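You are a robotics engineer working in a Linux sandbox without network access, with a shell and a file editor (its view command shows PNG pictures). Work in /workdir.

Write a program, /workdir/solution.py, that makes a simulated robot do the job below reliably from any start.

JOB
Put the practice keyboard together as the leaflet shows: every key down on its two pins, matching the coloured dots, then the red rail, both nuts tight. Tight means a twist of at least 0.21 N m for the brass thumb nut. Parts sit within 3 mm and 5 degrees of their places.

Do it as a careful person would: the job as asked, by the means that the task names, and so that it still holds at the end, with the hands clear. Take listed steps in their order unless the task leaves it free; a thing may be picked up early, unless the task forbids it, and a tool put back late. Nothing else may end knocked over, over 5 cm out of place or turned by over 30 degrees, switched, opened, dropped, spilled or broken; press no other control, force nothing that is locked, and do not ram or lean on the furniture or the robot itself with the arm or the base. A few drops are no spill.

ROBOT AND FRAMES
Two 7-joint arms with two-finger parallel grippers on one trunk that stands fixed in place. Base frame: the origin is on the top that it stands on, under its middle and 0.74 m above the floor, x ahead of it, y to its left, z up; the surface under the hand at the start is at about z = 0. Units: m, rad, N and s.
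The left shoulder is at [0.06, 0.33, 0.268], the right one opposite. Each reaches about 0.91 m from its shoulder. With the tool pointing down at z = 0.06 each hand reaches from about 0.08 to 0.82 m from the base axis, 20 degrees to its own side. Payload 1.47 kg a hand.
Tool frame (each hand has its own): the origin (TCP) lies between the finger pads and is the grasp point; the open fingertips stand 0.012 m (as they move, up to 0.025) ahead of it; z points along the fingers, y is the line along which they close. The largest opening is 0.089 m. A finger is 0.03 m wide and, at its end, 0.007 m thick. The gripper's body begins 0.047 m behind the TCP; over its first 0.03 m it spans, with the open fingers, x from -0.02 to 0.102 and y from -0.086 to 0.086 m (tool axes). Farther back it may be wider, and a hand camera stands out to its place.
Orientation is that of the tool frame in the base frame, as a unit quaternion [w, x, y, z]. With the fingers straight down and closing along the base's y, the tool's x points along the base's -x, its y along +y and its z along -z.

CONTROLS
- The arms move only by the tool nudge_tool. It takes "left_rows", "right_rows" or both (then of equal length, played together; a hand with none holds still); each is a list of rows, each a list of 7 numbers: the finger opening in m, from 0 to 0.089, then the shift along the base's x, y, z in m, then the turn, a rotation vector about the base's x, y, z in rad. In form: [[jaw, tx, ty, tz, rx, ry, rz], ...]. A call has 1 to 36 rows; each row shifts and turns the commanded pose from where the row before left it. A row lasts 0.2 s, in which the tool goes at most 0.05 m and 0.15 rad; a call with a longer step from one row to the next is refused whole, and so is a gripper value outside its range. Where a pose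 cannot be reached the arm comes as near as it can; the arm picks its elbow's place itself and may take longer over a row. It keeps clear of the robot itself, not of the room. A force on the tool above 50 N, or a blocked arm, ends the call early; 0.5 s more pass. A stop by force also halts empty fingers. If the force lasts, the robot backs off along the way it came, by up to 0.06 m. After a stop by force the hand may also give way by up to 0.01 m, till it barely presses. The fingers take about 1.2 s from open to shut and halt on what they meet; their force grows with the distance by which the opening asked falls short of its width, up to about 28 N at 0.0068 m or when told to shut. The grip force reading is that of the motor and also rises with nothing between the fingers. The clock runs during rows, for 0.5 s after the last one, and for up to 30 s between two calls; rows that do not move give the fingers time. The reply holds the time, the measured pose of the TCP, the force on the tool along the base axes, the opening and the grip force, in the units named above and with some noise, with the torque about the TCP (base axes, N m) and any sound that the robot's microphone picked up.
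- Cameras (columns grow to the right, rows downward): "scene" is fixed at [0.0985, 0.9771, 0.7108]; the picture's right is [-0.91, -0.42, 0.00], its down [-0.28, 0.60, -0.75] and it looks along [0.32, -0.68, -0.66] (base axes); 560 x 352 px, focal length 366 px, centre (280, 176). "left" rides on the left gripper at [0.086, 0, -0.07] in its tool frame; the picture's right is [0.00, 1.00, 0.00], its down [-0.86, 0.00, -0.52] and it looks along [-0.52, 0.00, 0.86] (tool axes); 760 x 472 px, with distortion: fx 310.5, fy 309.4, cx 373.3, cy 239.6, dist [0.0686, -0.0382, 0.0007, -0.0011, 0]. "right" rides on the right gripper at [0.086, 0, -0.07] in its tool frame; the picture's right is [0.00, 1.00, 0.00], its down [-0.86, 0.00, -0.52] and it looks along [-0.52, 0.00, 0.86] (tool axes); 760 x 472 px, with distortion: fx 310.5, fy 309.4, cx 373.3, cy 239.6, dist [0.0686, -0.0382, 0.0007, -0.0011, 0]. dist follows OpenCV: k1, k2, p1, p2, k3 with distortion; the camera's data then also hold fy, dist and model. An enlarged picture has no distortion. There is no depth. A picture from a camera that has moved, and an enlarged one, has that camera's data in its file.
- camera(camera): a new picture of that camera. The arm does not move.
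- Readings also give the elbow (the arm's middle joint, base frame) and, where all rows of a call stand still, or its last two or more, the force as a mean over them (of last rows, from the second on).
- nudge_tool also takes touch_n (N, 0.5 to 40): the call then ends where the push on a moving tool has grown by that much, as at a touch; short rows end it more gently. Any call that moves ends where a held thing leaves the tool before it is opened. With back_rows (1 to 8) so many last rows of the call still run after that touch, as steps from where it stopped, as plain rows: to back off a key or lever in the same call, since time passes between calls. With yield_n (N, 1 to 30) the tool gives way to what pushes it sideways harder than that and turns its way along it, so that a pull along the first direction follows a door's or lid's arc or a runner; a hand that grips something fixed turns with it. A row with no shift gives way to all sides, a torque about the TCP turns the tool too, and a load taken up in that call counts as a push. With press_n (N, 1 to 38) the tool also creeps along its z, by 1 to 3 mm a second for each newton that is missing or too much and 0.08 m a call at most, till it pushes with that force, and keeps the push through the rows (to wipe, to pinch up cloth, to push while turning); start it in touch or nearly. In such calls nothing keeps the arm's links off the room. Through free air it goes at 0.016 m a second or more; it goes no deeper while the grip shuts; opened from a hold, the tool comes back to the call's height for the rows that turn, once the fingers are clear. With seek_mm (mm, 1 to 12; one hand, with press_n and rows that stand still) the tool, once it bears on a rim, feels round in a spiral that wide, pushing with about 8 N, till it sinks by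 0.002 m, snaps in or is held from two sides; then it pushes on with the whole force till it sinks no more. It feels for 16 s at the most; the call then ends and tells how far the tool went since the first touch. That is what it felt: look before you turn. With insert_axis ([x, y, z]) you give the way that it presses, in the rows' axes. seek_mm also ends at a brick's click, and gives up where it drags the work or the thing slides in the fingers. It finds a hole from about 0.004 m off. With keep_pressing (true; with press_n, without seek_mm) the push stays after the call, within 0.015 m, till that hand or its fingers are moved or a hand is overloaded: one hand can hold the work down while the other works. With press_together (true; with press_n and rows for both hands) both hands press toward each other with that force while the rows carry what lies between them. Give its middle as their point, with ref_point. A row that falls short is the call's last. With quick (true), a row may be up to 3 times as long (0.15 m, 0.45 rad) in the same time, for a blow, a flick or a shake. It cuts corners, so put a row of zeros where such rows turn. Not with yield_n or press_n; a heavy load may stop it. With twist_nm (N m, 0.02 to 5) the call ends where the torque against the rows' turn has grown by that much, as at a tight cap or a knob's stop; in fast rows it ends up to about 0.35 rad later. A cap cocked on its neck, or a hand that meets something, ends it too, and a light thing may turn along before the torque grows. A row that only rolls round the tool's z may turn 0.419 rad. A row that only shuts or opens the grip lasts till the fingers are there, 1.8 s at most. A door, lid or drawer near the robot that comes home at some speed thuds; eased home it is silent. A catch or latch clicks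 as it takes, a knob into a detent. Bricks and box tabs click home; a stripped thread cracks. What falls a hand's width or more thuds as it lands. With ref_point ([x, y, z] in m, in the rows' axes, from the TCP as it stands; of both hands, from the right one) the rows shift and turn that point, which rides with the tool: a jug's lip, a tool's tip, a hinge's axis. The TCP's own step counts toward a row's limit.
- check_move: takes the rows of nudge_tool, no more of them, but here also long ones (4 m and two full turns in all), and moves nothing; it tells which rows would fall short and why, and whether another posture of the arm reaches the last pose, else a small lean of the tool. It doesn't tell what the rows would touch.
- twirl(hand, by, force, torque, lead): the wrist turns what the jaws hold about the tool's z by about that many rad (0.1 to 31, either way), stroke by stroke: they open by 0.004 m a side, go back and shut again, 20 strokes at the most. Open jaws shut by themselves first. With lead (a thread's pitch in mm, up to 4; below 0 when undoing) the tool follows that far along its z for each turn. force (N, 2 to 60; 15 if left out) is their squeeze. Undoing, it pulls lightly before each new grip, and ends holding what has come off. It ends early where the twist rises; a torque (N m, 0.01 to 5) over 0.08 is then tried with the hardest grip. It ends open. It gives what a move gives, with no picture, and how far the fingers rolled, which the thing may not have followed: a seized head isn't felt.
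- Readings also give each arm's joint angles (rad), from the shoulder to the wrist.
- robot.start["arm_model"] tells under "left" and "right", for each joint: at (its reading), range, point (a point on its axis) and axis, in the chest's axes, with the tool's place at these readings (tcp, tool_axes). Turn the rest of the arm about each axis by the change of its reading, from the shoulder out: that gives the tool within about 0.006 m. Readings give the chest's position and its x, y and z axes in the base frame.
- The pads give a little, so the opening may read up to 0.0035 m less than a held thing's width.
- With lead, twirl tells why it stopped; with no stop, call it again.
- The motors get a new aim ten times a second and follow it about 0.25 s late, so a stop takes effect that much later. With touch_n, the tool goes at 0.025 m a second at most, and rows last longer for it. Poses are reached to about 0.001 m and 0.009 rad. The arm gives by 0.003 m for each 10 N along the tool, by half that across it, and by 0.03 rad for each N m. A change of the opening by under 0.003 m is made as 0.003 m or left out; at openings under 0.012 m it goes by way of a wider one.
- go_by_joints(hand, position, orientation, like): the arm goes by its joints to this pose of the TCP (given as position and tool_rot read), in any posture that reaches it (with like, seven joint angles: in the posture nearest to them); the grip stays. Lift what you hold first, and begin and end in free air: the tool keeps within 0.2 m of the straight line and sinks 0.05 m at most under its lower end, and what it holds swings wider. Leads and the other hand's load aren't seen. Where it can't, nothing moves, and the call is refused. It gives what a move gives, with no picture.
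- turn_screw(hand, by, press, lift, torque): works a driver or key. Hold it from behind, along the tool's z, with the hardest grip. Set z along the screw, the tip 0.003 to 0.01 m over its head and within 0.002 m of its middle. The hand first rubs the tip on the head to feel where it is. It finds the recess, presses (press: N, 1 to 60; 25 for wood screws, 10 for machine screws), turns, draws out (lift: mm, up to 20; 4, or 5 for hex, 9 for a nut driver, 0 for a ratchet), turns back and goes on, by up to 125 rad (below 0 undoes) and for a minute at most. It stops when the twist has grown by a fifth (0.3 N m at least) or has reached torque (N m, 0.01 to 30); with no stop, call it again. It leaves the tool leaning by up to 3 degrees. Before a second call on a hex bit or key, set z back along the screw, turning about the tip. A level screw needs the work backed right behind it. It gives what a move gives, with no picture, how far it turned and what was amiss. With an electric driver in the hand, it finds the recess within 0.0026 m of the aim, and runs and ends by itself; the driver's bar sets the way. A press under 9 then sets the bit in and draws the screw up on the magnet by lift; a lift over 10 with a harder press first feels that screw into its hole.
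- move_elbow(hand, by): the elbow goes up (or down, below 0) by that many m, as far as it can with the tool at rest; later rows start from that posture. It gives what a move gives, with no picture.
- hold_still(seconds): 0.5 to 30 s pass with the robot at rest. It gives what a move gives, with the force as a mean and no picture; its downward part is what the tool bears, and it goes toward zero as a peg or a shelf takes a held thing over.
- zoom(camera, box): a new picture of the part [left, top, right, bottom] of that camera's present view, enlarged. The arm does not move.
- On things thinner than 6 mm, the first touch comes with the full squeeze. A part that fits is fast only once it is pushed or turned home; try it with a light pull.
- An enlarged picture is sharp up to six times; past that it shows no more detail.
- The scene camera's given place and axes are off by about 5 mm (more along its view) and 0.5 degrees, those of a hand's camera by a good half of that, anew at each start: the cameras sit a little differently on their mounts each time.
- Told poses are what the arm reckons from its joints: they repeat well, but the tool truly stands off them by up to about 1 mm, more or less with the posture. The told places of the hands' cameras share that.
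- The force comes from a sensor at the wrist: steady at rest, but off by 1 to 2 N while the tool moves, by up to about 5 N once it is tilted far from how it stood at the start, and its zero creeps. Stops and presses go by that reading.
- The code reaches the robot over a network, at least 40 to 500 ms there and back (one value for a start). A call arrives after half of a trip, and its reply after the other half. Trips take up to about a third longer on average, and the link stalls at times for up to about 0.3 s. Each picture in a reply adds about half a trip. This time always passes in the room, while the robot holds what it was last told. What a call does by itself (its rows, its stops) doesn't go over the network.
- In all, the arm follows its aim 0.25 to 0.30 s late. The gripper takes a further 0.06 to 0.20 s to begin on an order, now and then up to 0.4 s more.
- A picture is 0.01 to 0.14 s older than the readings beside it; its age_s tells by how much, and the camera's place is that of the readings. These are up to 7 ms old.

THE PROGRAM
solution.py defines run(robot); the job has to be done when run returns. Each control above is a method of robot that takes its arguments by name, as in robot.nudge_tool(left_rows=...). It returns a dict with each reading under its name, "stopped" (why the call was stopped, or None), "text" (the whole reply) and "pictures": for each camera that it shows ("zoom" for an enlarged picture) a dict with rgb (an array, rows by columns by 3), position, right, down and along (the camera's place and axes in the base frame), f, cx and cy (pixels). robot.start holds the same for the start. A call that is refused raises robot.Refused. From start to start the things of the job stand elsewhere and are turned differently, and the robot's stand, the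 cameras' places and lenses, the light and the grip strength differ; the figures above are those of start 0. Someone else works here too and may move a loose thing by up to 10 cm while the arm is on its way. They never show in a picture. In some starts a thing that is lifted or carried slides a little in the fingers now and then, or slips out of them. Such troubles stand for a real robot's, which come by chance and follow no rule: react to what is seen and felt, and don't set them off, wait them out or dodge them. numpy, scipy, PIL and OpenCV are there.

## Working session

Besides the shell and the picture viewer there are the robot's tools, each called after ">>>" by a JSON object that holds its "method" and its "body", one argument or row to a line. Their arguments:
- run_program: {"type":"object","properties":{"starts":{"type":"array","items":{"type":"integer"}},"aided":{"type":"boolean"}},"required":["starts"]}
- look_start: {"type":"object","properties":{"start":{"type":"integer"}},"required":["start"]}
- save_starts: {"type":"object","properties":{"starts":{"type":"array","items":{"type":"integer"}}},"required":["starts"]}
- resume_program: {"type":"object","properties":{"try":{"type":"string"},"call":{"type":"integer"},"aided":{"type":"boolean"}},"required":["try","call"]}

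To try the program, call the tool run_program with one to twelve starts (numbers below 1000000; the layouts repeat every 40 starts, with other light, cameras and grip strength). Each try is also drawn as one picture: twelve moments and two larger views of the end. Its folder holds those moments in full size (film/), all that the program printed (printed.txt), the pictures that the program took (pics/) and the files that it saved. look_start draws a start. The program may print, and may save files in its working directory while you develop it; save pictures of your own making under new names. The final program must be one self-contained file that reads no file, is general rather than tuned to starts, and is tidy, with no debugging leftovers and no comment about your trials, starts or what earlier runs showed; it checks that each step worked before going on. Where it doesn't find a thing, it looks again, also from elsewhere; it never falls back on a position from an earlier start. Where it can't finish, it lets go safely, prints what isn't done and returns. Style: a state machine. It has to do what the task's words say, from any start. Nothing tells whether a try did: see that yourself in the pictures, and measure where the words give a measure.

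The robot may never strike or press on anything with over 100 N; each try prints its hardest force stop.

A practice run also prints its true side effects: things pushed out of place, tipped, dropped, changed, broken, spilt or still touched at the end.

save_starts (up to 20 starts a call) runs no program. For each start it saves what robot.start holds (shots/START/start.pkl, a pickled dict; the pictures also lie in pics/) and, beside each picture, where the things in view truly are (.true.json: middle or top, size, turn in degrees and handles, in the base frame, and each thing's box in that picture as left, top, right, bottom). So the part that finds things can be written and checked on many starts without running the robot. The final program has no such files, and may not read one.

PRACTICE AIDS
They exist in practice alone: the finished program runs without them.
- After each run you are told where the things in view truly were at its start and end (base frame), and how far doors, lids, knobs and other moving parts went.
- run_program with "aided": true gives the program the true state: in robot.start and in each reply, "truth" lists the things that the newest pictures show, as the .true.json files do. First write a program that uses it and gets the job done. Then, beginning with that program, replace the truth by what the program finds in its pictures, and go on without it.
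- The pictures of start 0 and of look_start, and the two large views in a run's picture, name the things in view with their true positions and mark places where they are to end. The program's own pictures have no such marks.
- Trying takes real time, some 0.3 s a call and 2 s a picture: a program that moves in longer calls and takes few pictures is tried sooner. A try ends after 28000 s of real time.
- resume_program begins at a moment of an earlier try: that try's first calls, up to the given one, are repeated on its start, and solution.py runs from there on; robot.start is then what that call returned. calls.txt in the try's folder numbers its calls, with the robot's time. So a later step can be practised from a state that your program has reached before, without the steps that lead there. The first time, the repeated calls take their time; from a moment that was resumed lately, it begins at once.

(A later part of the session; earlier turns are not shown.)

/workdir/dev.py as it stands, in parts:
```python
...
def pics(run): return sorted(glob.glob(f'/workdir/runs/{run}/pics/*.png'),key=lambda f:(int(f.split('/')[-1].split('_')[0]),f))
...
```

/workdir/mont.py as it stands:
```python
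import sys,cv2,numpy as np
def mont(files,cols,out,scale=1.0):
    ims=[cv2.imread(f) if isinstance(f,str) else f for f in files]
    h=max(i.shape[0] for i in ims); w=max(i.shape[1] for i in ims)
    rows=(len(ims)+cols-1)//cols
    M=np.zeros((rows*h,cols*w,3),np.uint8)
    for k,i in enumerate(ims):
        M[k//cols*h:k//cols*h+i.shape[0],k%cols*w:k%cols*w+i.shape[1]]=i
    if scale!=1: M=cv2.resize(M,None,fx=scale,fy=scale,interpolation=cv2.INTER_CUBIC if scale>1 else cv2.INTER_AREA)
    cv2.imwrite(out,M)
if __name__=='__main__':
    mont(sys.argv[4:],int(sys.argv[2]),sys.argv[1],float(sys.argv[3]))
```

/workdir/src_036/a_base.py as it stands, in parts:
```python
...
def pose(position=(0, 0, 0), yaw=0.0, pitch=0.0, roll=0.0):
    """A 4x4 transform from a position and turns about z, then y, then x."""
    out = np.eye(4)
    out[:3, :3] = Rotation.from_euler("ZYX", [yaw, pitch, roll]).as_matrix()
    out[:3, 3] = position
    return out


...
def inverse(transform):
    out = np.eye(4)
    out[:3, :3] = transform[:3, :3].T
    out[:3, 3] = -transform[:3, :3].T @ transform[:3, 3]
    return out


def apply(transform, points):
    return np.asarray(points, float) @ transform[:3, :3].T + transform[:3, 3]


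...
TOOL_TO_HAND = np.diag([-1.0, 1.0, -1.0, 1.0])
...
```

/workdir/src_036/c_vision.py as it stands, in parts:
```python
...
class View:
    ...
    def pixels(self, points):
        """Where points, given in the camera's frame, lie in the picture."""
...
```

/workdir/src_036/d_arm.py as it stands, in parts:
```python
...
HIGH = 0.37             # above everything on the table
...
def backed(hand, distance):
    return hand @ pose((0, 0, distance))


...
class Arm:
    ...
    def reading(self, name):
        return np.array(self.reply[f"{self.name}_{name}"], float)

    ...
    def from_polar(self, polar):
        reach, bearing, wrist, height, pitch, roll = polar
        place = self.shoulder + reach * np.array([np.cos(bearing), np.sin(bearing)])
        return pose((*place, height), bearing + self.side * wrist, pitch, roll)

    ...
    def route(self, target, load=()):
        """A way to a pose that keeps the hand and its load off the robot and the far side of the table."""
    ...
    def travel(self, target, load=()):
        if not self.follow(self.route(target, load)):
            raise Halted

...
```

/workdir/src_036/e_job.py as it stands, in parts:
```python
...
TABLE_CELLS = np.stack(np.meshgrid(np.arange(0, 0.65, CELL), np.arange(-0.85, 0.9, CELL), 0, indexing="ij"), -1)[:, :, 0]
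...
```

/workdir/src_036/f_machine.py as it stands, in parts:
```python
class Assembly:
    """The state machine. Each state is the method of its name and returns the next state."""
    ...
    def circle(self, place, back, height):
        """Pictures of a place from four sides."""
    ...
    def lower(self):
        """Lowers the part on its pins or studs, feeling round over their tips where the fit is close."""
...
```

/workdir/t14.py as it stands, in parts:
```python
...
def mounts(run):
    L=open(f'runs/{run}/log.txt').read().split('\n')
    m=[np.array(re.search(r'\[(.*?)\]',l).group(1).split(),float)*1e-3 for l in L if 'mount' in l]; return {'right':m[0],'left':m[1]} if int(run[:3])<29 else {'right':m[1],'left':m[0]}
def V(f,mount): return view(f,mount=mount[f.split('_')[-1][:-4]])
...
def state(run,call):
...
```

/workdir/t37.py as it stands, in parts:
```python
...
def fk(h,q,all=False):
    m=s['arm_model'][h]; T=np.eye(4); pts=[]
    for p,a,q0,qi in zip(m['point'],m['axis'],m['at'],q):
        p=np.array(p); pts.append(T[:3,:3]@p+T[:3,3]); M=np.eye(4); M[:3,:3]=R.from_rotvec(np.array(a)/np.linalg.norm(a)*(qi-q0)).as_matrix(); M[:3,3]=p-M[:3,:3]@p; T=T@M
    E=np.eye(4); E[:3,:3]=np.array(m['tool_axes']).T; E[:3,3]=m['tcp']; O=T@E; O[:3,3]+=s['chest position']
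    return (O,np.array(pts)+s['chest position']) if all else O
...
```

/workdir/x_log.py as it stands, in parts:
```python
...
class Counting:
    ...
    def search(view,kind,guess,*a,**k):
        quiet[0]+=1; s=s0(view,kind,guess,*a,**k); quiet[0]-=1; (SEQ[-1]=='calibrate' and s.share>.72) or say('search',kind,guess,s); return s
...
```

View /workdir/v/a.png

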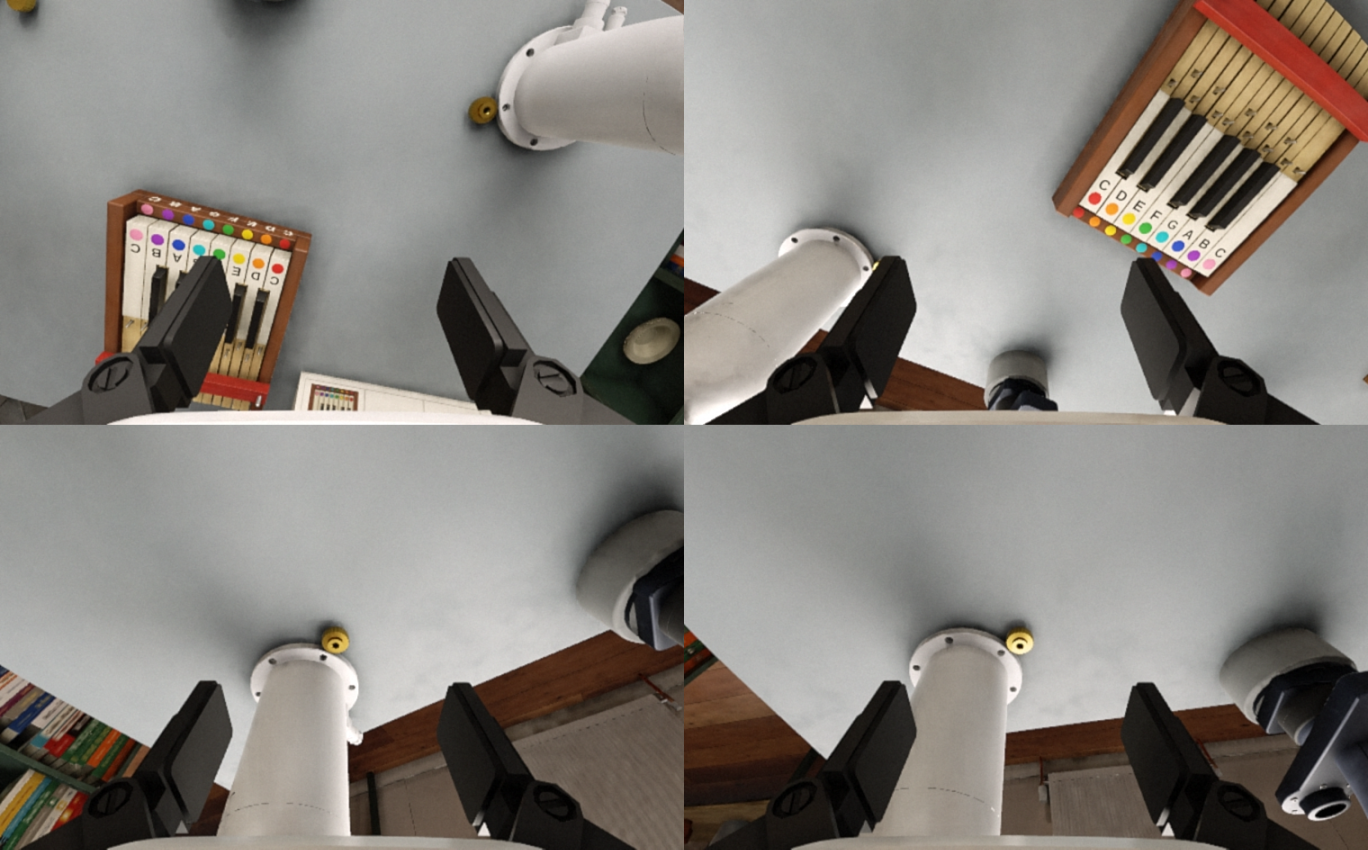

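```bash
cd /workdir; grep -n 'thumb nut 2' runs/036_start64/log.txt | head -3; L=$(grep -n 'thumb nut 2' runs/036_start64/log.txt | head -1 | cut -d: -f1); sed -n "$((L-45)),$((L+30))p" runs/036_start64/log.txt | cut -c1-210; cat t35.py
```

```text
382:locate call 464 t 990.4 thumb nut 2 right elbow z 0.5389 [-0.2 -0.6 -0.6  2.  -0.3  1.6 -2.5]
411:grasp call 492 t 997.2 thumb nut 2 right elbow z 0.5481 [ 0.7  0.2  0.6  1.9 -0.1  1.2  0.4]
414:recover call 493 t 1006.1 thumb nut 2 right elbow z 0.557 [ 0.8  0.1  0.6  2.1 -0.   1.   0.6]
    p108 fit frame [-0.1 0.0 -0.2 | -0 -0 0] sh 0.90 e 0.80 n 123 col 0.94
    F [-0.1  0.1 -1.3] [-0.06  0.    0.01] w 0.022 held [-1.3 -0.6 -0.1 | -0 21 -0]  LOWER
lower call 354 t 698.0 red rail left elbow z 0.561 [ 0.2 -0.3  0.2  2.6  0.6  0.8 -1.6]
    p109 search rail [0.7 -0.5 -0.1 | 0 -11 -0] sh 0.95 e 1.00 n 80 col 0.59
    p110 search rail [0.3 0.2 -0.2 | -0 -8 0] sh 0.96 e 0.90 n 81 col 0.61
    F [ 0.   0.1 -0.9] [-0.02  0.01  0.01] w 0.022 held [-0.3 -0.9 -0.4 | -0 2 -0] short 1.1 RELEASE
release call 359 t 711.9 red rail left elbow z 0.5261 [ 0.3  0.3  0.3  2.  -0.1  0.8 -0.9]
inspect call 361 t 715.4 red rail left elbow z 0.5357 [ 0.3  0.3  0.3  2.  -0.1  0.9 -0.9]
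    p111 search dots [-0.2 -0.0 0.0 | 0 -0 1] sh 0.93 e 0.85 n 120 col 0.94
    p111 fit frame [0.0 0.0 0.0 | 0 -0 0] sh 0.90 e 0.85 n 124 col 0.94
    p111 fit rail [-0.9 0.1 -1.1 | 1 -2 -1] sh 0.91 e 0.57 n 109 col 0.38
    off [0.92 0.15] -1.4 -0.9 CHOOSE
choose call 364 t 718.3 red rail left elbow z 0.558 [ 0.2 -0.4  0.2  2.7  0.6  0.8 -1.6]
    plan nut right cost 0.73 open 0.0394 w 0.0274 along 0.000 roll 0 q 0 left 0  [209. 267.  30.] [-158.    0.   -0.] 
locate call 368 t 728.8 thumb nut 1 right elbow z 0.5479 [-0.4 -0.5 -0.4  2.  -0.2  1.6 -2.6]
    p112 detect nut [210.1 267.8 -0.0 | 0 -0 0] 0.98 44 0.98 ; [81.5 117.2 -0.0 | 0 -0 -0] 0.48 44 0.67
    plan nut right cost 0.73 open 0.0394 w 0.0274 along 0.000 roll 0 q 0 left 0  [210. 268.  30.] [-157.    0.   -0.] 
grasp call 371 t 737.0 thumb nut 1 right elbow z 0.4329 [-1.1 -0.9  2.   1.4  0.8  1.3  0.5]
      ~ joints [ 0.4 -0.6 -0.1  2.2 -0.   1.6  0.9]
    p113 fit nut [-0.2 -0.2 -0.0 | 0 0 0] sh 1.00 e 1.00 n 44 col 0.97
    F [ 0.   0.2 -0.2] [-0.02  0.03  0.01] w 0.0265 held [0.0 0.0 0.0 | 0 0 0]  CARRY
carry call 379 t 761.9 thumb nut 1 right elbow z 0.446 [ 1.1  0.8  0.3  1.6 -0.3  0.8  1.1]
    p114 search nut [0.5 -0.2 -0.3 | -0 -12 -0] sh 0.94 e 1.00 n 32 col 0.98
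    p114 search dots [0.7 -0.9 0.3 | -0 0 1] sh 0.97 e 0.89 n 66 col 0.47
    p114 fit frame [0.1 0.0 0.2 | -0 0 -0] sh 0.90 e 0.85 n 72 col 0.47
    F [ 0.3  0.3 -1.3] [0.01 0.07 0.  ] w 0.0265 held [0.5 -0.2 -0.3 | -0 -12 -0]  LOWER
lower call 382 t 766.2 thumb nut 1 right elbow z 0.5551 [ 0.3  0.1  0.5  2.2  0.4  0.6 -1. ]
    p115 search nut [-0.6 -0.3 0.2 | 0 -4 0] sh 0.97 e 0.95 n 32 col 0.95
    p116 search nut [0.2 0.2 -0.3 | 0 -5 0] sh 0.94 e 0.95 n 32 col 0.98
    F [ 0.9 -0.3 -0.7] [0.06 0.02 0.01] w 0.0265 held [0.2 -0.2 -0.4 | -0 -22 -0] short 0.4 TIGHTEN
tighten call 386 t 772.1 thumb nut 1 right elbow z 0.4061 [ 0.7  0.9  0.3  1.  -0.3  1.2 -0.6]
      ! 450 nudge_tool stopped in row 6 (right hand): the torque grew by the amount asked [] [0.5  0.19 0.1 ]
      ! 454 nudge_tool stopped in row 2 (right hand): the torque grew by the amount asked [] [0.5  0.19 0.1 ]
    F [ 0.6  1.4 -0.2] [ 0.    0.05 -0.01] w 0.0272 held   RELEASE
    pushes 8 5 3 1 5 5 3 0 3 0 0 0 4 3 1 0 2
release call 454 t 973.5 thumb nut 1 right elbow z 0.3989 [ 0.5  1.   0.6  1.1 -0.5  1.2 -2.7]
inspect call 456 t 976.4 thumb nut 1 right elbow z 0.4092 [ 0.5  0.9  0.6  1.  -0.5  1.3 -2.7]
    p117 search dots [0.1 -0.3 0.2 | -0 0 -1] sh 0.92 e 0.95 n 89 col 0.66
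    p117 fit frame [0.0 -0.1 0.1 | -0 0 -1] sh 0.86 e 0.90 n 94 col 0.66
    p117 fit nut [-1.0 0.2 -0.6 | -1 -12 -0] sh 0.89 e 0.90 n 44 col 0.97
    off [1.17 0.18] -0.8 -0.5 CHOOSE
choose call 458 t 980.5 thumb nut 1 right elbow z 0.5589 [ 0.2  0.   0.6  2.3  0.5  0.6 -1.1]
      ~ check left hand would fall short: row 10 (row 10: the arm would meet the robot's body; short by 0.044 m and 0.0 rad; another posture of the arm reaches the last pose)
      ~ check left hand would fall short: row 10 (row 10: the arm would meet the robot's body; short by 0.044 m and 0.0 rad; another posture of the arm reaches the last pose)
    plan nut right cost 2.41 open 0.0394 w 0.0274 along 0.000 roll 0 q 0 left 0  [ 71. 108.  34.] [-135.  -15.    0.] SHIFT
locate call 464 t 990.4 thumb nut 2 right elbow z 0.5389 [-0.2 -0.6 -0.6  2.  -0.3  1.6 -2.5]
      ! 465 nudge_tool stopped in row 27 (left hand): the arm was blocked (arm near the other arm) ['right hand out of reach, approached as far as the arm can: row 27 (row 27: the arm would meet the other arm; 
    p118 detect nut 
      ~ check right hand would fall short: row 2, 3 (row 2: the arm would meet the other arm; short by 0.079 m and 0.122 rad; another posture of the arm reaches the last pose)
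      ~ check right hand would fall short: row 2, 3 (row 2: the arm would meet the other arm; short by 0.079 m and 0.122 rad; another posture of the arm reaches the last pose)
      ~ check right hand would fall short: row 2, 3, 4, 5 (row 2: the arm would meet the other arm; short by 0.003 m and 0.0 rad; another posture of the arm reaches the last pose)
      ~ check right hand would fall short: row 2, 3, 4, 5 (row 2: the arm would meet the other arm; short by 0.003 m and 0.0 rad; another posture of the arm reaches the last pose)
      ~ check right hand would fall short: row 2, 3 (row 2: the arm would meet the other arm; short by 0.078 m and 0.122 rad; another posture of the arm reaches the last pose)
      ~ check right hand would fall short: row 2, 3 (row 2: the arm would meet the other arm; short by 0.078 m and 0.122 rad; another posture of the arm reaches the last pose)
      ~ check right hand would fall short: row 2, 3, 4, 5 (row 2: the arm would meet the other arm; short by 0.015 m and 0.035 rad; another posture of the arm reaches the last pose)
      ~ check right hand would fall short: row 2, 3, 4, 5 (row 2: the arm would meet the other arm; short by 0.015 m and 0.035 rad; another posture of the arm reaches the last pose)
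      ~ check right hand would fall short: row 1, 2 (row 1: the arm would meet the other arm; short by 0.069 m and 0.105 rad; another posture of the arm reaches the last pose)
      ~ check right hand would fall short: row 1, 2 (row 1: the arm would meet the other arm; short by 0.069 m and 0.105 rad; another posture of the arm reaches the last pose)
      ~ check right hand would fall short: row 2, 3 (row 2: the arm would meet the other arm; short by 0.077 m and 0.122 rad; another posture of the arm reaches the last pose)
      ~ check right hand would fall short: row 2, 3 (row 2: the arm would meet the other arm; short by 0.077 m and 0.122 rad; another posture of the arm reaches the last pose)
      ~ check right hand would fall short: row 11 (row 11: the arm would meet the other arm; short by 0.009 m and 0.0 rad; no clear posture reaches the last pose from here; it does wit
      ~ check right hand would fall short: row 11 (row 11: the arm would meet the other arm; short by 0.009 m and 0.0 rad; no clear posture reaches the last pose from here; it does wit
      ~ check right hand would fall short: row 1, 2 (row 1: the arm would meet the other arm; short by 0.068 m and 0.105 rad; another posture of the arm reaches the last pose)
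      ~ check right hand would fall short: row 1, 2 (row 1: the arm would meet the other arm; short by 0.068 m and 0.105 rad; another posture of the arm reaches the last pose)
      ~ check right hand would fall short: row 1, 2 (row 1: the arm would meet the other arm; short by 0.069 m and 0.105 rad; another posture of the arm reaches the last pose)
      ~ check right hand would fall short: row 1, 2 (row 1: the arm would meet the other arm; short by 0.069 m and 0.105 rad; another posture of the arm reaches the last pose)
      ~ check right hand would fall short: row 1, 2 (row 1: the arm would meet the other arm; short by 0.068 m and 0.105 rad; another posture of the arm reaches the last pose)
      ~ check right hand would fall short: row 1, 2 (row 1: the arm would meet the other arm; short by 0.068 m and 0.105 rad; another posture of the arm reaches the last pose)
      ~ check right hand would fall short: row 11 (row 11: the arm would meet the other arm; short by 0.012 m and 0.0 rad; no clear posture reaches the last pose from here; it does wit
      ~ check right hand would fall short: row 11 (row 11: the arm would meet the other arm; short by 0.012 m and 0.0 rad; no clear posture reaches the last pose from here; it does wit
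      ~ check right hand would fall short: row 2, 3, 5 (row 2: the arm would meet the other arm; short by 0.07 m and 0.244 rad; no clear posture reaches the last pose from here; it doe
      ~ check right hand would fall short: row 2, 3, 5 (row 2: the arm would meet the other arm; short by 0.07 m and 0.244 rad; no clear posture reaches the last pose from here; it doe
      ~ check right hand would fall short: row 2, 3, 4, 5 (row 2: the arm would meet the other arm; short by 0.041 m and 0.192 rad; no clear posture reaches the last pose from here; it
    plan nut right cost 3.19 open 0.0394 w 0.0274 along 0.000 roll 0 q 0 left 0  [ 72. 110.  30.] [-135.   -0.   -0.] 
grasp call 492 t 997.2 thumb nut 2 right elbow z 0.5481 [ 0.7  0.2  0.6  1.9 -0.1  1.2  0.4]
      ! 493 nudge_tool  ['right hand out of reach, approached as far as the arm can: row 2 (row 2: the arm would meet the other arm; short by 0.006 m and 0.0 rad)'] [0.15 0.13 0.19]
from t14 import *
A,H=state('034_start47',193)
part=[s for s in A.loose if s.kind=='G'][0]
print(f6(A.frame),f6(part.pose))
pts=A.obstacles(part); cl=S.TABLE_CELLS[A.clutter()]+(0,0,.12)
for p in sorted([p for a in A.arms[:1] for p in A.plans(part,a)],key=lambda p:p.cost):
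    if abs(rpy(p.hand)[1])<1 and abs(rpy(p.hand)[0])<90 or not p.grasp.width:
        print(p.arm.name,round(p.cost,2),(p.hand[:3,3]*1e3).round(0),rpy(p.hand).round(0),p.grasp.stroke,round(p.opening*1e3,1),'room',round(S.gripper_clearance(p.hand,p.opening,pts)*1e3,1),'clut',round(S.gripper_clearance(p.hand,p.opening,cl)*1e3,1),p.seat is not None)
im=np.zeros((*A.bare.shape,3),np.uint8); im[A.bare]=(90,90,90); im[A.foreign]=(0,0,120); im[A.clutter()]=(0,0,255); im[S.on_cells(A.obstacles())]=(0,255,255)
cv2.imwrite('v/a.png',cv2.resize(im[::-1,::-1],None,fx=3,fy=3,interpolation=cv2.INTER_NEAREST))
```

```bash
cd /workdir; cat > t38.py <<'E'
from t37 import *
for q in ([-0.4,-0.5,-0.4,2,-0.2,1.6,-2.6],[0,-0.6,-0.7,2,-0.4,1.6,-2.4],[.6,-.6,-.2,2.2,-.1,1.6,-2.4]):
    O,p=fk('left',q,True); print(O[:3,3],'elbow',p[3],'wrist',p[5])
E
python3 t38.py; python3 - <<'E'
from t14 import *
from mont import mont
import glob
ims=[]
for r in ('036_start64','036_start68','036_start40','036_start71'):
    f=sorted(glob.glob(f'runs/{r}/state*.z'))[0]; A,H=state(r,f.split('state')[1][:-2])
    c=S.TABLE_CELLS[A.bare]; print(r,c.min(0),c.max(0))
E
cat x_reach.py | head -50
```

```text
[0.251 0.611 0.391] elbow [-0.038  0.311  0.548] wrist [0.197 0.556 0.637]
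[0.247 0.638 0.376] elbow [-0.072  0.364  0.532] wrist [0.185 0.585 0.621]
[0.333 0.241 0.351] elbow [-0.036  0.408  0.539] wrist [0.281 0.269 0.603]
036_start64 [ 0.   -0.85  0.  ] [0.645 0.895 0.   ]
036_start68 [ 0.   -0.85  0.  ] [0.645 0.895 0.   ]
036_start40 [ 0.   -0.85  0.  ] [0.645 0.895 0.   ]
036_start71 [ 0.   -0.85  0.  ] [0.645 0.895 0.   ]

import re
np.set_printoptions(suppress=True,linewidth=200,precision=2)
def run(robot):
    A=Assembly(robot); L,R=A.arms; out=open('log.txt','w')
    def check(arm,target):
        way=arm.route(target@pose((0,0,0.12)))
        way=way[(len(way)-1)%3::3]+[target@pose((0,0,0.06)),target]
        r=robot.check_move(**{f"{arm.name}_rows":arm.rows(way[-36:])})
        t=r['text']
        if 'every row is in reach' in t: return 'ok'
        first=re.search(r'row (\d+)',t); k=len(way)-int(first.group(1)) if first else -1
        why='J'+''.join(re.findall(r'joint ([\d, ]+) at',t)[:1]).replace(' ','').replace(',','') if 'at its end' in t else 'B' if "robot's body" in t else 'O' if 'other arm' in t else 'S' if 'stretched' in t else 'F' if 'fold' in t else '?'
        if why=='?' or why not in SEEN: SEEN.add(why); print(t[:420],file=out)
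        return f'{why}/{k}'+('+' if 'another posture' in t and 'no other posture' not in t.lower() else '')
    SEEN=set(); rows=[]
    A.park(R); L.travel(pose((0.36,0.2,0.3),0.6))
    for bearing in(-1.5,-0.7,0.5):
        for rel in(np.pi,np.pi/2,-np.pi/2,0.3):
            for lean in(0,.25,.5,.75):
                res=[]
                for r in(.09,.11,.13,.15,.17,.19):
                    t=pose((*L.shoulder,0.03),bearing)@pose((r,0,0),0,lean)@pose(yaw=rel)
                    res.append(check(L,t))
                rows.append(f'b {bearing:4.1f} rel {rel:4.1f} lean {lean:4.2f} '+' '.join(f'{x:7s}' for x in res))
    A.park(L); R.travel(pose((0.36,-0.1,0.3),-0.3))
    for x,y in[(.059,.223),(.057,.177),(.119,.183),(.161,.255),(.129,.24),(.17,.28),(.21,.267),(.18,.33),(.1,.05),(.08,.1)]:
        rows.append(f'right {x} {y} '+' '.join(f'{check(R,pose((x,y,.03),yaw,p)):7s}' for yaw,p in[(0,0),(.8,0),(1.57,0),(1.57,-.4),(2.4,0),(2.4,-.4),(3.14,0),(3.14,-.4),(-2.3,0),(-1.57,0)]))
    print('\n'.join(rows),file=out)
```

```bash
cd /workdir; cat > x_reach2.py <<'E'

import re
np.set_printoptions(suppress=True,linewidth=200,precision=2)
def run(robot):
    A=Assembly(robot); L,R=A.arms; out=open('log.txt','w')
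    def check(arm,poses):
        way=arm.route(poses[0])
        way=way[(len(way)-1)%3::3]+poses[1:]
        r=robot.check_move(**{f"{arm.name}_rows":arm.rows(way[-36:])})
        t=r['text']
        if 'every row is in reach' in t: return '.'
        rows=re.search(r'short: row ([\d, ]+)',t); last=int(rows.group(1).strip(' ,').split(',')[-1]) if rows else -1
        why='J' if 'at its end' in t else 'B' if "robot's body" in t else 'O' if 'other arm' in t else '?'
        return why if last==len(way[-36:]) else why.lower()
    for name,park in (('P0',pose((0.25,0.62,HIGH),1.3)),('P1',L.from_polar((0.46,1.0,0.3,0.35,0,0))),('P2',L.from_polar((0.5,1.3,0.3,0.25,0,0)))):
        L.travel(park); R.travel(pose((0.33,-0.15,0.3),0.6))
        print(name,L.reading('joint angles'),L.reading('elbow'),file=out)
        for x in (.28,.23,.18,.13,.08):
            line_=[]
            for z in (.03,.17,.33):
                s=''
                for y in (.35,.3,.25,.2,.15,.1,.05):
                    yaw=np.arctan2(.33-y,.06-x)
                    s+=check(R,[pose((x+.1,y-.05,.2),yaw),pose((x,y,z),yaw)])
                line_.append(s)
            print(x,*line_,file=out,flush=True)
    L.travel(L.from_polar((0.46,1.0,0.3,0.35,0,0))); R.travel(R.from_polar((0.46,-1.0,0.3,0.35,0,0)))
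    for arm in (L,R):
        arm.travel(arm.from_polar((0.33,-0.3*arm.side,2,0.3,0,0)))
        for centre,rs,bs in (((.06,.33),(.078,.11),(-1.6,-1.1,-.5,0.2,1.2) if arm is L else (-1.6,-1.1,-.5)),((0,0),(.065,.1,.13),(0,.6,1.1))):
            for r in rs:
                for b in bs:
                    p=np.r_[np.array(centre)+r*np.array([np.cos(b),np.sin(b)]),.008]; res=[]
                    for flip,lean in ((0,.52),(np.pi,.52),(0,.78),(0,1.0)):
                        s=''
                        for az in (-1.6,-1.2,-.8,-.4,0,.4,.8,1.2):
                            if abs(az-b)>1.5: s+=' '; continue
                            h=backed(pose(p,az,lean)@pose(yaw=flip),.022)
                            s+=check(arm,[backed(h,.16),backed(h,.05),h])
                        res.append(s)
                    print(arm.name,centre,r,f'{b:4.1f}',p[:2].round(2),'|'.join(res),file=out,flush=True)
        arm.travel(arm.from_polar((0.46,1.0*arm.side,0.3,0.35,0,0)))
E
python3 dev.py x_reach2.py
```

```text
(no output)
```

>>> {"method": "run_program", "body": {
  "starts": [0],
  "aided": true
}}

```text
start 0: the program ran to its end; ended at 174 s after 1119 calls; force stops 0; side effects: none; picture: runs/037_start0/film.png
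truly, at the start (base frame, m): key frame middle [0.411, 0.094, 0.042], turned -94.0 degrees; white c key middle [0.483, -0.362, 0.011], turned 99.0 degrees; white d key middle [0.375, 0.323, 0.011], turned -89.0 degrees; white e key middle [0.382, -0.067, 0.011], turned -90.0 degrees; white f key middle [0.42, -0.282, 0.011], turned -88.0 degrees; white g key middle [0.39, 0.244, 0.011], turned -90.0 degrees; white a key middle [0.386, -0.165, 0.011], turned -91.0 degrees; white b key middle [0.302, 0.547, 0.011], turned -115.0 degrees; white top c key middle [0.39, 0.425, 0.011], turned -90.0 degrees; black key middle [0.398, 0.278, 0.017], turned -91.0 degrees; black key middle [0.367, 0.373, 0.017], turned -92.0 degrees; black key middle [0.416, 0.458, 0.017], turned -90.0 degrees; black key middle [0.462, -0.109, 0.017], turned -89.0 degrees; black key middle [0.188, -0.209, 0.017], turned 94.0 degrees; key stop rail middle [0.177, 0.101, 0.007], turned 88.0 degrees; brass thumb nut middle [0.133, 0.146, 0.008], turned -93.0 degrees
truly, at the end (base frame, m): key frame middle [0.411, 0.094, 0.042], turned -94.0 degrees; white c key middle [0.483, -0.362, 0.011], turned 99.0 degrees; white d key middle [0.375, 0.323, 0.011], turned -89.0 degrees; white e key middle [0.382, -0.067, 0.011], turned -90.0 degrees; white f key middle [0.42, -0.282, 0.011], turned -88.0 degrees; white g key middle [0.39, 0.244, 0.011], turned -90.0 degrees; white a key middle [0.386, -0.165, 0.011], turned -91.0 degrees; white b key middle [0.302, 0.547, 0.011], turned -115.0 degrees; white top c key middle [0.39, 0.425, 0.011], turned -90.0 degrees; black key middle [0.398, 0.278, 0.017], turned -91.0 degrees; black key middle [0.367, 0.373, 0.017], turned -92.0 degrees; black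 key middle [0.416, 0.458, 0.017], turned -90.0 degrees; black key middle [0.462, -0.109, 0.017], turned -89.0 degrees; black key middle [0.188, -0.209, 0.017], turned 94.0 degrees; key stop rail middle [0.177, 0.101, 0.007], turned 88.0 degrees; brass thumb nut middle [0.133, 0.146, 0.008], turned -93.0 degrees
```

```bash
cd /workdir; cat runs/037_start0/log.txt
```

```text
P0 [ 0.41 -0.89 -0.82  2.   -0.62  1.78 -2.17] [-0.11  0.45  0.48]
0.28 ....... ?...... ??.....
0.23 ....... ....... ??.....
0.18 OO..... OO..... ?......
0.13 OOB.... OOO.... ?......
0.08 OOJJJJB OOJJJ.. OOJJJ..
P1 [ 0.75 -0.7  -1.25  1.71 -0.66  1.67 -2.32] [-0.03  0.49  0.5 ]
0.28 ....... ?...... ??.....
0.23 ....... ....... ??.....
0.18 OB..... OO..... ?......
0.13 OOB.... OOO.... ?......
0.08 OOJJJJB OOJJJ.. OOJJJ..
P2 [ 0.59 -0.82 -1.46  1.81 -0.82  1.49 -2.26] [-0.09  0.49  0.47]
0.28 ....... ?...... ??.....
0.23 ....... ....... ??.....
0.18 OB..... OO..... ?......
0.13 OOB.... OOO.... ?......
0.08 OOJJJJB OOJJJ.. OOJJJ..
left (0.06, 0.33) 0.078 -1.6 [0.06 0.25] BBBB    |.BBB    |..BB    |JjBB    
left (0.06, 0.33) 0.078 -1.1 [0.1  0.26] BBBBBB  |B.BBBB  |..BBBB  |j..BBB  
left (0.06, 0.33) 0.078 -0.5 [0.13 0.29] BBBBBBB |BB.BBBB |BB..BBB |JB..BBB 
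left (0.06, 0.33) 0.078  0.2 [0.14 0.35]  BBBBBBB| BBBB.BB| BBBBBBB| BBB..BB
left (0.06, 0.33) 0.078  1.2 [0.09 0.4 ]     BBBB|    BBB.|    BBB.|    BB..
left (0.06, 0.33) 0.11 -1.6 [0.06 0.22] ...B    |...B    |J..B    |Jj.B    
left (0.06, 0.33) 0.11 -1.1 [0.11 0.23] ....BB  |....BB  |....BB  |j...BB  
left (0.06, 0.33) 0.11 -0.5 [0.16 0.28] B.BB.BB |B....BB |B....BB |B.....B 
left (0.06, 0.33) 0.11  0.2 [0.17 0.35]  BBBBBBB| BB....B| BB....B| BB.....
left (0.06, 0.33) 0.11  1.2 [0.1  0.43]     B...|    B...|    B...|    B...
left (0, 0) 0.065  0.0 [0.06 0.  ]  JB...BB| BB...BB| BB...BJ| BB...BJ
left (0, 0) 0.065  0.6 [0.05 0.04]   BBB..B|  BBB..J|  BBB..J|  BB...J
left (0, 0) 0.065  1.1 [0.03 0.06]    BBB.B|   BBB.J|   BBBBJ|   BBBBJ
left (0, 0) 0.1  0.0 [0.1 0. ]  B.....B| B.....B| ......J| ......B
left (0, 0) 0.1  0.6 [0.08 0.06]   B....B|  B....B|  B....J|  B....B
left (0, 0) 0.1  1.1 [0.05 0.09]    B..JB|   B..JJ|   B..BJ|   B..BB
left (0, 0) 0.13  0.0 [0.13 0.  ]  .......| .......| .......| .......
left (0, 0) 0.13  0.6 [0.11 0.07]   .....J|  .....B|  .....J|  .....B
left (0, 0) 0.13  1.1 [0.06 0.12]    ...JB|   ...JJ|   ...BB|   ...BB
right (0.06, 0.33) 0.078 -1.6 [0.06 0.25] OOOO    |.JBB    |..BB    |B.BB    
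right (0.06, 0.33) 0.078 -1.1 [0.1  0.26] OOOOOB  |BJBBBB  |..BBBB  |...BB?  
right (0.06, 0.33) 0.078 -0.5 [0.13 0.29] OOOOOBO |BJ.BBBO |BB..B?? |BB..B?? 
right (0.06, 0.33) 0.11 -1.6 [0.06 0.22] ...B    |jJ.B    |...B    |B...    
right (0.06, 0.33) 0.11 -1.1 [0.11 0.23] ....BB  |JJ..BB  |....BB  |....B?  
right (0.06, 0.33) 0.11 -0.5 [0.16 0.28] B.BB.B? |J....B? |B....?? |.....?? 
right (0, 0) 0.065  0.0 [0.06 0.  ]  BB...BJ| BB...BB| JB...BB| JB...BB
right (0, 0) 0.065  0.6 [0.05 0.04]   BBB..B|  BBB..B|  BBB..O|  BB...O
right (0, 0) 0.065  1.1 [0.03 0.06]    BBB..|   BBB..|   BBB.O|   BBB.O
right (0, 0) 0.1  0.0 [0.1 0. ]  B.....B| B.....B| J.....B| B......
right (0, 0) 0.1  0.6 [0.08 0.06]   B.....|  B.....|  B.....|  B.....
right (0, 0) 0.1  1.1 [0.05 0.09]    B...J|   B...O|   B...O|   B...O
right (0, 0) 0.13  0.0 [0.13 0.  ]  .......| .......| .......| .......
right (0, 0) 0.13  0.6 [0.11 0.07]   ......|  ......|  ......|  ......
right (0, 0) 0.13  1.1 [0.06 0.12]    ....O|   ....O|   ....O|   ...bO
```

```bash
cd /workdir; cat > x_reach2.py <<'E'

import re
np.set_printoptions(suppress=True,linewidth=200,precision=2)
def run(robot):
    A=Assembly(robot); L,R=A.arms; out=open('log.txt','w')
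    def check(arm,poses):
        way=arm.route(poses[0])
        way=way[(len(way)-1)%3::3]+poses[1:]
        r=robot.check_move(**{f"{arm.name}_rows":arm.rows(way[-36:])})
        t=r['text']
        if 'every row is in reach' in t: return '.'
        rows=re.search(r'short: row ([\d, ]+)',t); last=int(rows.group(1).strip(' ,').split(',')[-1]) if rows else -1
        why='J' if 'at its end' in t else 'B' if "robot's body" in t else 'O' if 'other arm' in t else '?'
        return why if last==len(way[-36:]) else why.lower()
    def joints(arm,h,like):
        turn=np.roll(Rotation.from_matrix((h@TOOL_TO_HAND)[:3,:3]).as_quat(),1)
        arm.reply=robot.go_by_joints(hand=arm.name,position=h[:3,3].tolist(),orientation=turn.tolist(),like=like); arm.aim=arm.hand
    for idle,work in ((L,R),(R,L)):
      s_=idle.side
      P=pose((0.25,0.62*s_,HIGH),1.3*s_)
      work.travel(pose((0.33,-0.2*s_,0.3),0.))
      for name,park,like in (('a',P,[-0.4,-0.5,-0.4,2,-0.2,1.6,-2.6]),('b',P,[0.4,-0.9,-0.85,2,-0.6,1.8,-2.2]),('c',idle.from_polar((0.46,1.0*s_,0.3,0.35,0,0)),[-.5,0,-.5,1.7,0,1.5,-2.6])):
        idle.travel(park); joints(idle,park,like)
        print(idle.name,name,idle.reading('joint angles'),idle.reading('elbow'),file=out)
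        for x in (.26,.21,.16,.11):
            line_=[]
            for turn,z in ((0,.17),(0,.3),(1.57,.17),(-1.57,.17),(3.14,.17)):
                s=''
                for y in (.3,.25,.2,.15,.1):
                    yaw=np.arctan2(.33-y,.06-x)+turn
                    s+=check(work,[pose((x+.1,(y-.05)*s_,.2),yaw*s_),pose((x,y*s_,z),yaw*s_)])
                line_.append(s)
            print(x,*line_,file=out,flush=True)
E
python3 dev.py x_reach2.py
```

```text
(no output)
```

>>> {"method": "run_program", "body": {
  "starts": [0],
  "aided": true
}}

```text
start 0: the program ran to its end; ended at 105 s after 614 calls; force stops 0; side effects: none; picture: runs/038_start0/film.png
truly, at the start (base frame, m): key frame middle [0.411, 0.094, 0.042], turned -94.0 degrees; white c key middle [0.483, -0.362, 0.011], turned 99.0 degrees; white d key middle [0.375, 0.323, 0.011], turned -89.0 degrees; white e key middle [0.382, -0.067, 0.011], turned -90.0 degrees; white f key middle [0.42, -0.282, 0.011], turned -88.0 degrees; white g key middle [0.39, 0.244, 0.011], turned -90.0 degrees; white a key middle [0.386, -0.165, 0.011], turned -91.0 degrees; white b key middle [0.302, 0.547, 0.011], turned -115.0 degrees; white top c key middle [0.39, 0.425, 0.011], turned -90.0 degrees; black key middle [0.398, 0.278, 0.017], turned -91.0 degrees; black key middle [0.367, 0.373, 0.017], turned -92.0 degrees; black key middle [0.416, 0.458, 0.017], turned -90.0 degrees; black key middle [0.462, -0.109, 0.017], turned -89.0 degrees; black key middle [0.188, -0.209, 0.017], turned 94.0 degrees; key stop rail middle [0.177, 0.101, 0.007], turned 88.0 degrees; brass thumb nut middle [0.133, 0.146, 0.008], turned -93.0 degrees
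truly, at the end (base frame, m): key frame middle [0.411, 0.094, 0.042], turned -94.0 degrees; white c key middle [0.483, -0.362, 0.011], turned 99.0 degrees; white d key middle [0.375, 0.323, 0.011], turned -89.0 degrees; white e key middle [0.382, -0.067, 0.011], turned -90.0 degrees; white f key middle [0.42, -0.282, 0.011], turned -88.0 degrees; white g key middle [0.39, 0.244, 0.011], turned -90.0 degrees; white a key middle [0.386, -0.165, 0.011], turned -91.0 degrees; white b key middle [0.302, 0.547, 0.011], turned -115.0 degrees; white top c key middle [0.39, 0.425, 0.011], turned -90.0 degrees; black key middle [0.398, 0.278, 0.017], turned -91.0 degrees; black key middle [0.367, 0.373, 0.017], turned -92.0 degrees; black key middle [0.416, 0.458, 0.017], turned -90.0 degrees; black key middle [0.462, -0.109, 0.017], turned -89.0 degrees; black key middle [0.188, -0.209, 0.017], turned 94.0 degrees; key stop rail middle [0.177, 0.101, 0.007], turned 88.0 degrees; brass thumb nut middle [0.133, 0.146, 0.008], turned -93.0 degrees
```

```bash
cd /workdir; cat runs/038_start0/log.txt
```

```text
left a [-0.37 -0.5  -0.45  2.05 -0.21  1.55 -2.61] [-0.04  0.32  0.55]
0.26 ..... ..... ..... J.... .....
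0.21 ..... ..... OO... OO... OOOO.
0.16 OOO.. OO... OOOO. OOOO. OOOO.
0.11 OOOO. OOO.. OOOO. OOOO. OOOOO
left b [ 0.39 -0.87 -0.82  2.   -0.6   1.77 -2.19] [-0.11  0.44  0.49]
0.26 ..... ..... ..... J.... .....
0.21 ..... ..... ..... ..... OO...
0.16 O.... ..... OO... OO... OOO..
0.11 OOO.. OO... OOO.. OOO.. OOOO.
left c [-0.31 -0.07 -0.66  1.76 -0.04  1.45 -2.81] [0.07 0.37 0.56]
0.26 ..... ..... ..... J.... .....
0.21 ..... ..... O.... O.... OOO..
0.16 OOO.. OOO.. OOOO. OOOO. OOOO.
0.11 OOOO. OOO.. OOOO. OOOO. OOOOO
right a [-0.37 -0.5  -0.45  2.05 -0.21  1.55 -2.61] [-0.04 -0.32  0.55]
0.26 ..... ..... ..... ..... .....
0.21 ..... ..... OO... OO... OOOO.
0.16 OOO.. OO... OOOO. OOOO. OOOO.
0.11 OOOB. OOO.. OOOO. OOOO. OOOOO
right b [ 0.4  -0.86 -0.82  2.   -0.6   1.77 -2.19] [-0.11 -0.44  0.49]
0.26 ..... ..... ..... ..... .....
0.21 ..... ..... ..... ..... OO...
0.16 O.... ..... OO... OO... OOO..
0.11 OOO.. OO... OOO.. OOO.. OOOO.
right c [-0.32 -0.07 -0.65  1.76 -0.05  1.44 -2.81] [ 0.07 -0.37  0.56]
0.26 ..... ..... ..... ..... .....
0.21 ..... ..... O.... O.... OOO..
0.16 OOO.. OOO.. OOOO. OOOO. OOOO.
0.11 OOOB. OOO.. OOOO. OOOO. OOOOO
```

```bash
cd /workdir; grep -n "def pics\|def view\|class Fake" -A6 t12.py t1*.py xlib.py 2>/dev/null | head -50; grep -n "class View" -A45 src/c_vision.py | head -90
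```

```text
t12.py:4:class Fake:
t12.py-5-    def __init__(s,st): s.start=st; s.Refused=RuntimeError
t12.py-6-def overlay(v,seen,scale=2,half=110):
t12.py-7-    im=cv2.resize(np.clip(v.rgb,0,255).astype(np.uint8)[...,::-1],None,fx=scale,fy=scale,interpolation=cv2.INTER_CUBIC)
t12.py-8-    sh=S.SHAPES[seen.kind]
t12.py-9-    for lo,hi in sh.boxes:
t12.py-10-        c=np.array(S.grid(*zip(lo,hi))); px=(v.pixels(S.apply(S.inverse(v.camera)@seen.pose,c))+.5)*scale-.5
--
t12.py:4:class Fake:
t12.py-5-    def __init__(s,st): s.start=st; s.Refused=RuntimeError
t12.py-6-def overlay(v,seen,scale=2,half=110):
t12.py-7-    im=cv2.resize(np.clip(v.rgb,0,255).astype(np.uint8)[...,::-1],None,fx=scale,fy=scale,interpolation=cv2.INTER_CUBIC)
t12.py-8-    sh=S.SHAPES[seen.kind]
t12.py-9-    for lo,hi in sh.boxes:
t12.py-10-        c=np.array(S.grid(*zip(lo,hi))); px=(v.pixels(S.apply(S.inverse(v.camera)@seen.pose,c))+.5)*scale-.5
33:class View:
34-    """One picture of a hand camera."""
35-
36-    def __init__(self, picture, hand, opening, mount_error):
37-        self.hand = hand
38-        self.rgb = cv2.GaussianBlur(np.asarray(picture["rgb"], np.float32), (0, 0), 0.6)
39-        self.focal = np.array([picture["f"], picture.get("fy", picture["f"])], float)
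40-        self.centre = np.array([picture["cx"], picture["cy"]], float)
41-        self.distortion = np.array(picture.get("dist", np.zeros(5)), float)
42-        self.told = np.eye(4)
43-        axes = np.array([picture["right"], picture["down"], picture["along"]], float).T
44-        self.told[:3, :3] = Rotation.from_matrix(axes).as_matrix()
45-        self.told[:3, 3] = picture["position"]
46-        self.camera = self.told @ twist(mount_error)
47-        self.clear = self._clear_of_fingers(opening)
48-
49-    def pixels(self, points):
50-        """Where points, given in the camera's frame, lie in the picture."""
51-        depth = np.maximum(points[..., 2], 1e-3)
52-        x, y = np.clip(points[..., 0] / depth, -1.7, 1.7), np.clip(points[..., 1] / depth, -1.1, 1.1)
53-        k1, k2, p1, p2, k3 = self.distortion
54-        r2 = np.minimum(x * x + y * y, 2.6)
55-        gain = 1 + r2 * (k1 + r2 * (k2 + r2 * k3))
56-        bent = np.stack([x * gain + 2 * p1 * x * y + p2 * (r2 + 2 * x * x),
57-                         y * gain + p1 * (r2 + 2 * y * y) + 2 * p2 * x * y], -1)
58-        return bent * self.focal + self.centre
59-
60-    def _clear_of_fingers(self, opening):
61-        clear = np.ones(self.rgb.shape[:2], np.uint8)
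62-        to_camera = inverse(self.camera) @ self.hand
63-        inner, tip = opening / 2 / MM, -fingertip(opening) / MM
64-        finger = grid((-17, 17), (inner + 0.5, inner + 10), tip - 2) + grid((-17, 17), (inner + 0.5, inner + 18), 25)
65-        link = grid((-19, 19), (inner + 2, inner + 25), 12) + grid((-19, 19), (min(inner + 2, 22), 62), 50)
66-        for side, corners in itertools.product((1, -1), (finger, link)):
67-            outline = self.pixels(apply(to_camera, np.array(corners) * (MM, side * MM, MM)))
68-            cv2.fillConvexPoly(clear, cv2.convexHull(outline.astype(np.int32)), 0)
69-        clear[:3], clear[-3:], clear[:, :3], clear[:, -3:] = 0, 0, 0, 0
70-        return clear.astype(bool)
71-
72-    def cells(self, pixels):
73-        rows, columns = self.clear.shape
74-        return (np.clip(np.rint(pixels[..., 1]).astype(int), 0, rows - 1),
75-                np.clip(np.rint(pixels[..., 0]).astype(int), 0, columns - 1))
76-
77-    def shows(self, pixels):
78-        return self.clear[self.cells(pixels)]
```

```bash
cd /workdir; head -4 t12.py; grep -n "^def pics\|^def view" -A8 *.py | head -40; cat dev.py
```

```text
from dev import *
from mont import mont
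import re,time
class Fake:
dev.py:8:def view(f,opening=.0888,mount=np.zeros(6)):
dev.py-9-    p=loadpic(f); T=np.eye(4); T[:3,:3]=S.Rotation.from_matrix(np.array([p['right'],p['down'],p['along']]).T).as_matrix(); T[:3,3]=p['position']
dev.py-10-    COH=S.pose((-0.086,0,0.07),pitch=-0.545)@np.array([[0,1,0,0],[1,0,0,0],[0,0,-1,0],[0,0,0,1]],float)
dev.py-11-    return S.View(p,T@S.inverse(COH),opening,np.array(mount,float))
dev.py-12-def f6(T): v=S.step_between(np.eye(4),T); return "["+" ".join(f"{x*1e3:.2f}" for x in v[:3])+" | "+" ".join(f"{x*1e3:.1f}" for x in v[3:])+"]"
dev.py:13:def pics(run): return sorted(glob.glob(f'/workdir/runs/{run}/pics/*.png'),key=lambda f:(int(f.split('/')[-1].split('_')[0]),f))
dev.py-14-def draw(view,items,scale=2,mask=False):
dev.py-15-    im=cv2.resize(np.clip(view.rgb,0,255).astype(np.uint8)[...,::-1],None,fx=scale,fy=scale,interpolation=cv2.INTER_CUBIC)
dev.py-16-    if mask:
dev.py-17-        m=cv2.resize(view.clear.astype(np.uint8),None,fx=scale,fy=scale,interpolation=cv2.INTER_NEAREST)==0; im[m]=im[m]//2+np.array([0,0,90],np.uint8)
dev.py-18-    for kind,P in items:
dev.py-19-        rim,at,*_=S.edge_candidates(view,S.SHAPES[kind],S.inverse(view.camera)@P,.001,[])
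dev.py-20-        for u,v in at: cv2.circle(im,(int(((u+.5)*scale-.5)*16),int(((v+.5)*scale-.5)*16)),16,(255,0,255),-1,cv2.LINE_AA,4)
dev.py-21-    return im
import glob,sys,json,pickle,types,numpy as np,cv2
def build(extra=''):
    return ''.join(open(f).read() for f in sorted(glob.glob('/workdir/src/[a-y]_*.py')))+extra
S=types.ModuleType('S'); sys.modules['S']=S; exec(compile(build(),'sol','exec'),S.__dict__)
def loadpic(f):
    if f.endswith('.pkl'): return pickle.load(open(f,'rb'))
    p=json.load(open(f[:-4]+'.json')); p['rgb']=cv2.imread(f)[...,::-1].copy(); return p
def view(f,opening=.0888,mount=np.zeros(6)):
    p=loadpic(f); T=np.eye(4); T[:3,:3]=S.Rotation.from_matrix(np.array([p['right'],p['down'],p['along']]).T).as_matrix(); T[:3,3]=p['position']
    COH=S.pose((-0.086,0,0.07),pitch=-0.545)@np.array([[0,1,0,0],[1,0,0,0],[0,0,-1,0],[0,0,0,1]],float)
    return S.View(p,T@S.inverse(COH),opening,np.array(mount,float))
def f6(T): v=S.step_between(np.eye(4),T); return "["+" ".join(f"{x*1e3:.2f}" for x in v[:3])+" | "+" ".join(f"{x*1e3:.1f}" for x in v[3:])+"]"
def pics(run): return sorted(glob.glob(f'/workdir/runs/{run}/pics/*.png'),key=lambda f:(int(f.split('/')[-1].split('_')[0]),f))
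def draw(view,items,scale=2,mask=False):
    im=cv2.resize(np.clip(view.rgb,0,255).astype(np.uint8)[...,::-1],None,fx=scale,fy=scale,interpolation=cv2.INTER_CUBIC)
    if mask:
        m=cv2.resize(view.clear.astype(np.uint8),None,fx=scale,fy=scale,interpolation=cv2.INTER_NEAREST)==0; im[m]=im[m]//2+np.array([0,0,90],np.uint8)
    for kind,P in items:
        rim,at,*_=S.edge_candidates(view,S.SHAPES[kind],S.inverse(view.camera)@P,.001,[])
        for u,v in at: cv2.circle(im,(int(((u+.5)*scale-.5)*16),int(((v+.5)*scale-.5)*16)),16,(255,0,255),-1,cv2.LINE_AA,4)
    return im
if __name__=='__main__':
    open('/workdir/solution.py','w').write(build(open(sys.argv[1]).read() if len(sys.argv)>1 else ''))
```

```bash
cd /workdir; python3 - <<'E'
from t14 import *
P=pics('036_start68'); M=mounts('036_start68'); ims=[]
for i in (149,190):
    v=V(P[i],M); im=cv2.resize(cv2.imread(P[i]),None,fx=1.2,fy=1.2)
    for c,rs in (((0,0),(.04,.06)),((.06,.33),(.04,.062))):
        for r in rs:
            pts=np.c_[c[0]+r*np.cos(np.arange(40)/40*6.283),c[1]+r*np.sin(np.arange(40)/40*6.283),np.zeros(40)]
            for u,w in v.pixels(S.apply(S.inverse(v.camera),pts)): cv2.circle(im,(int(u*1.2),int(w*1.2)),1,(255,0,255),-1)
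    ims.append(im)
mont(ims,2,'v/a.png',0.85)
E
```

```text
(no output)
```

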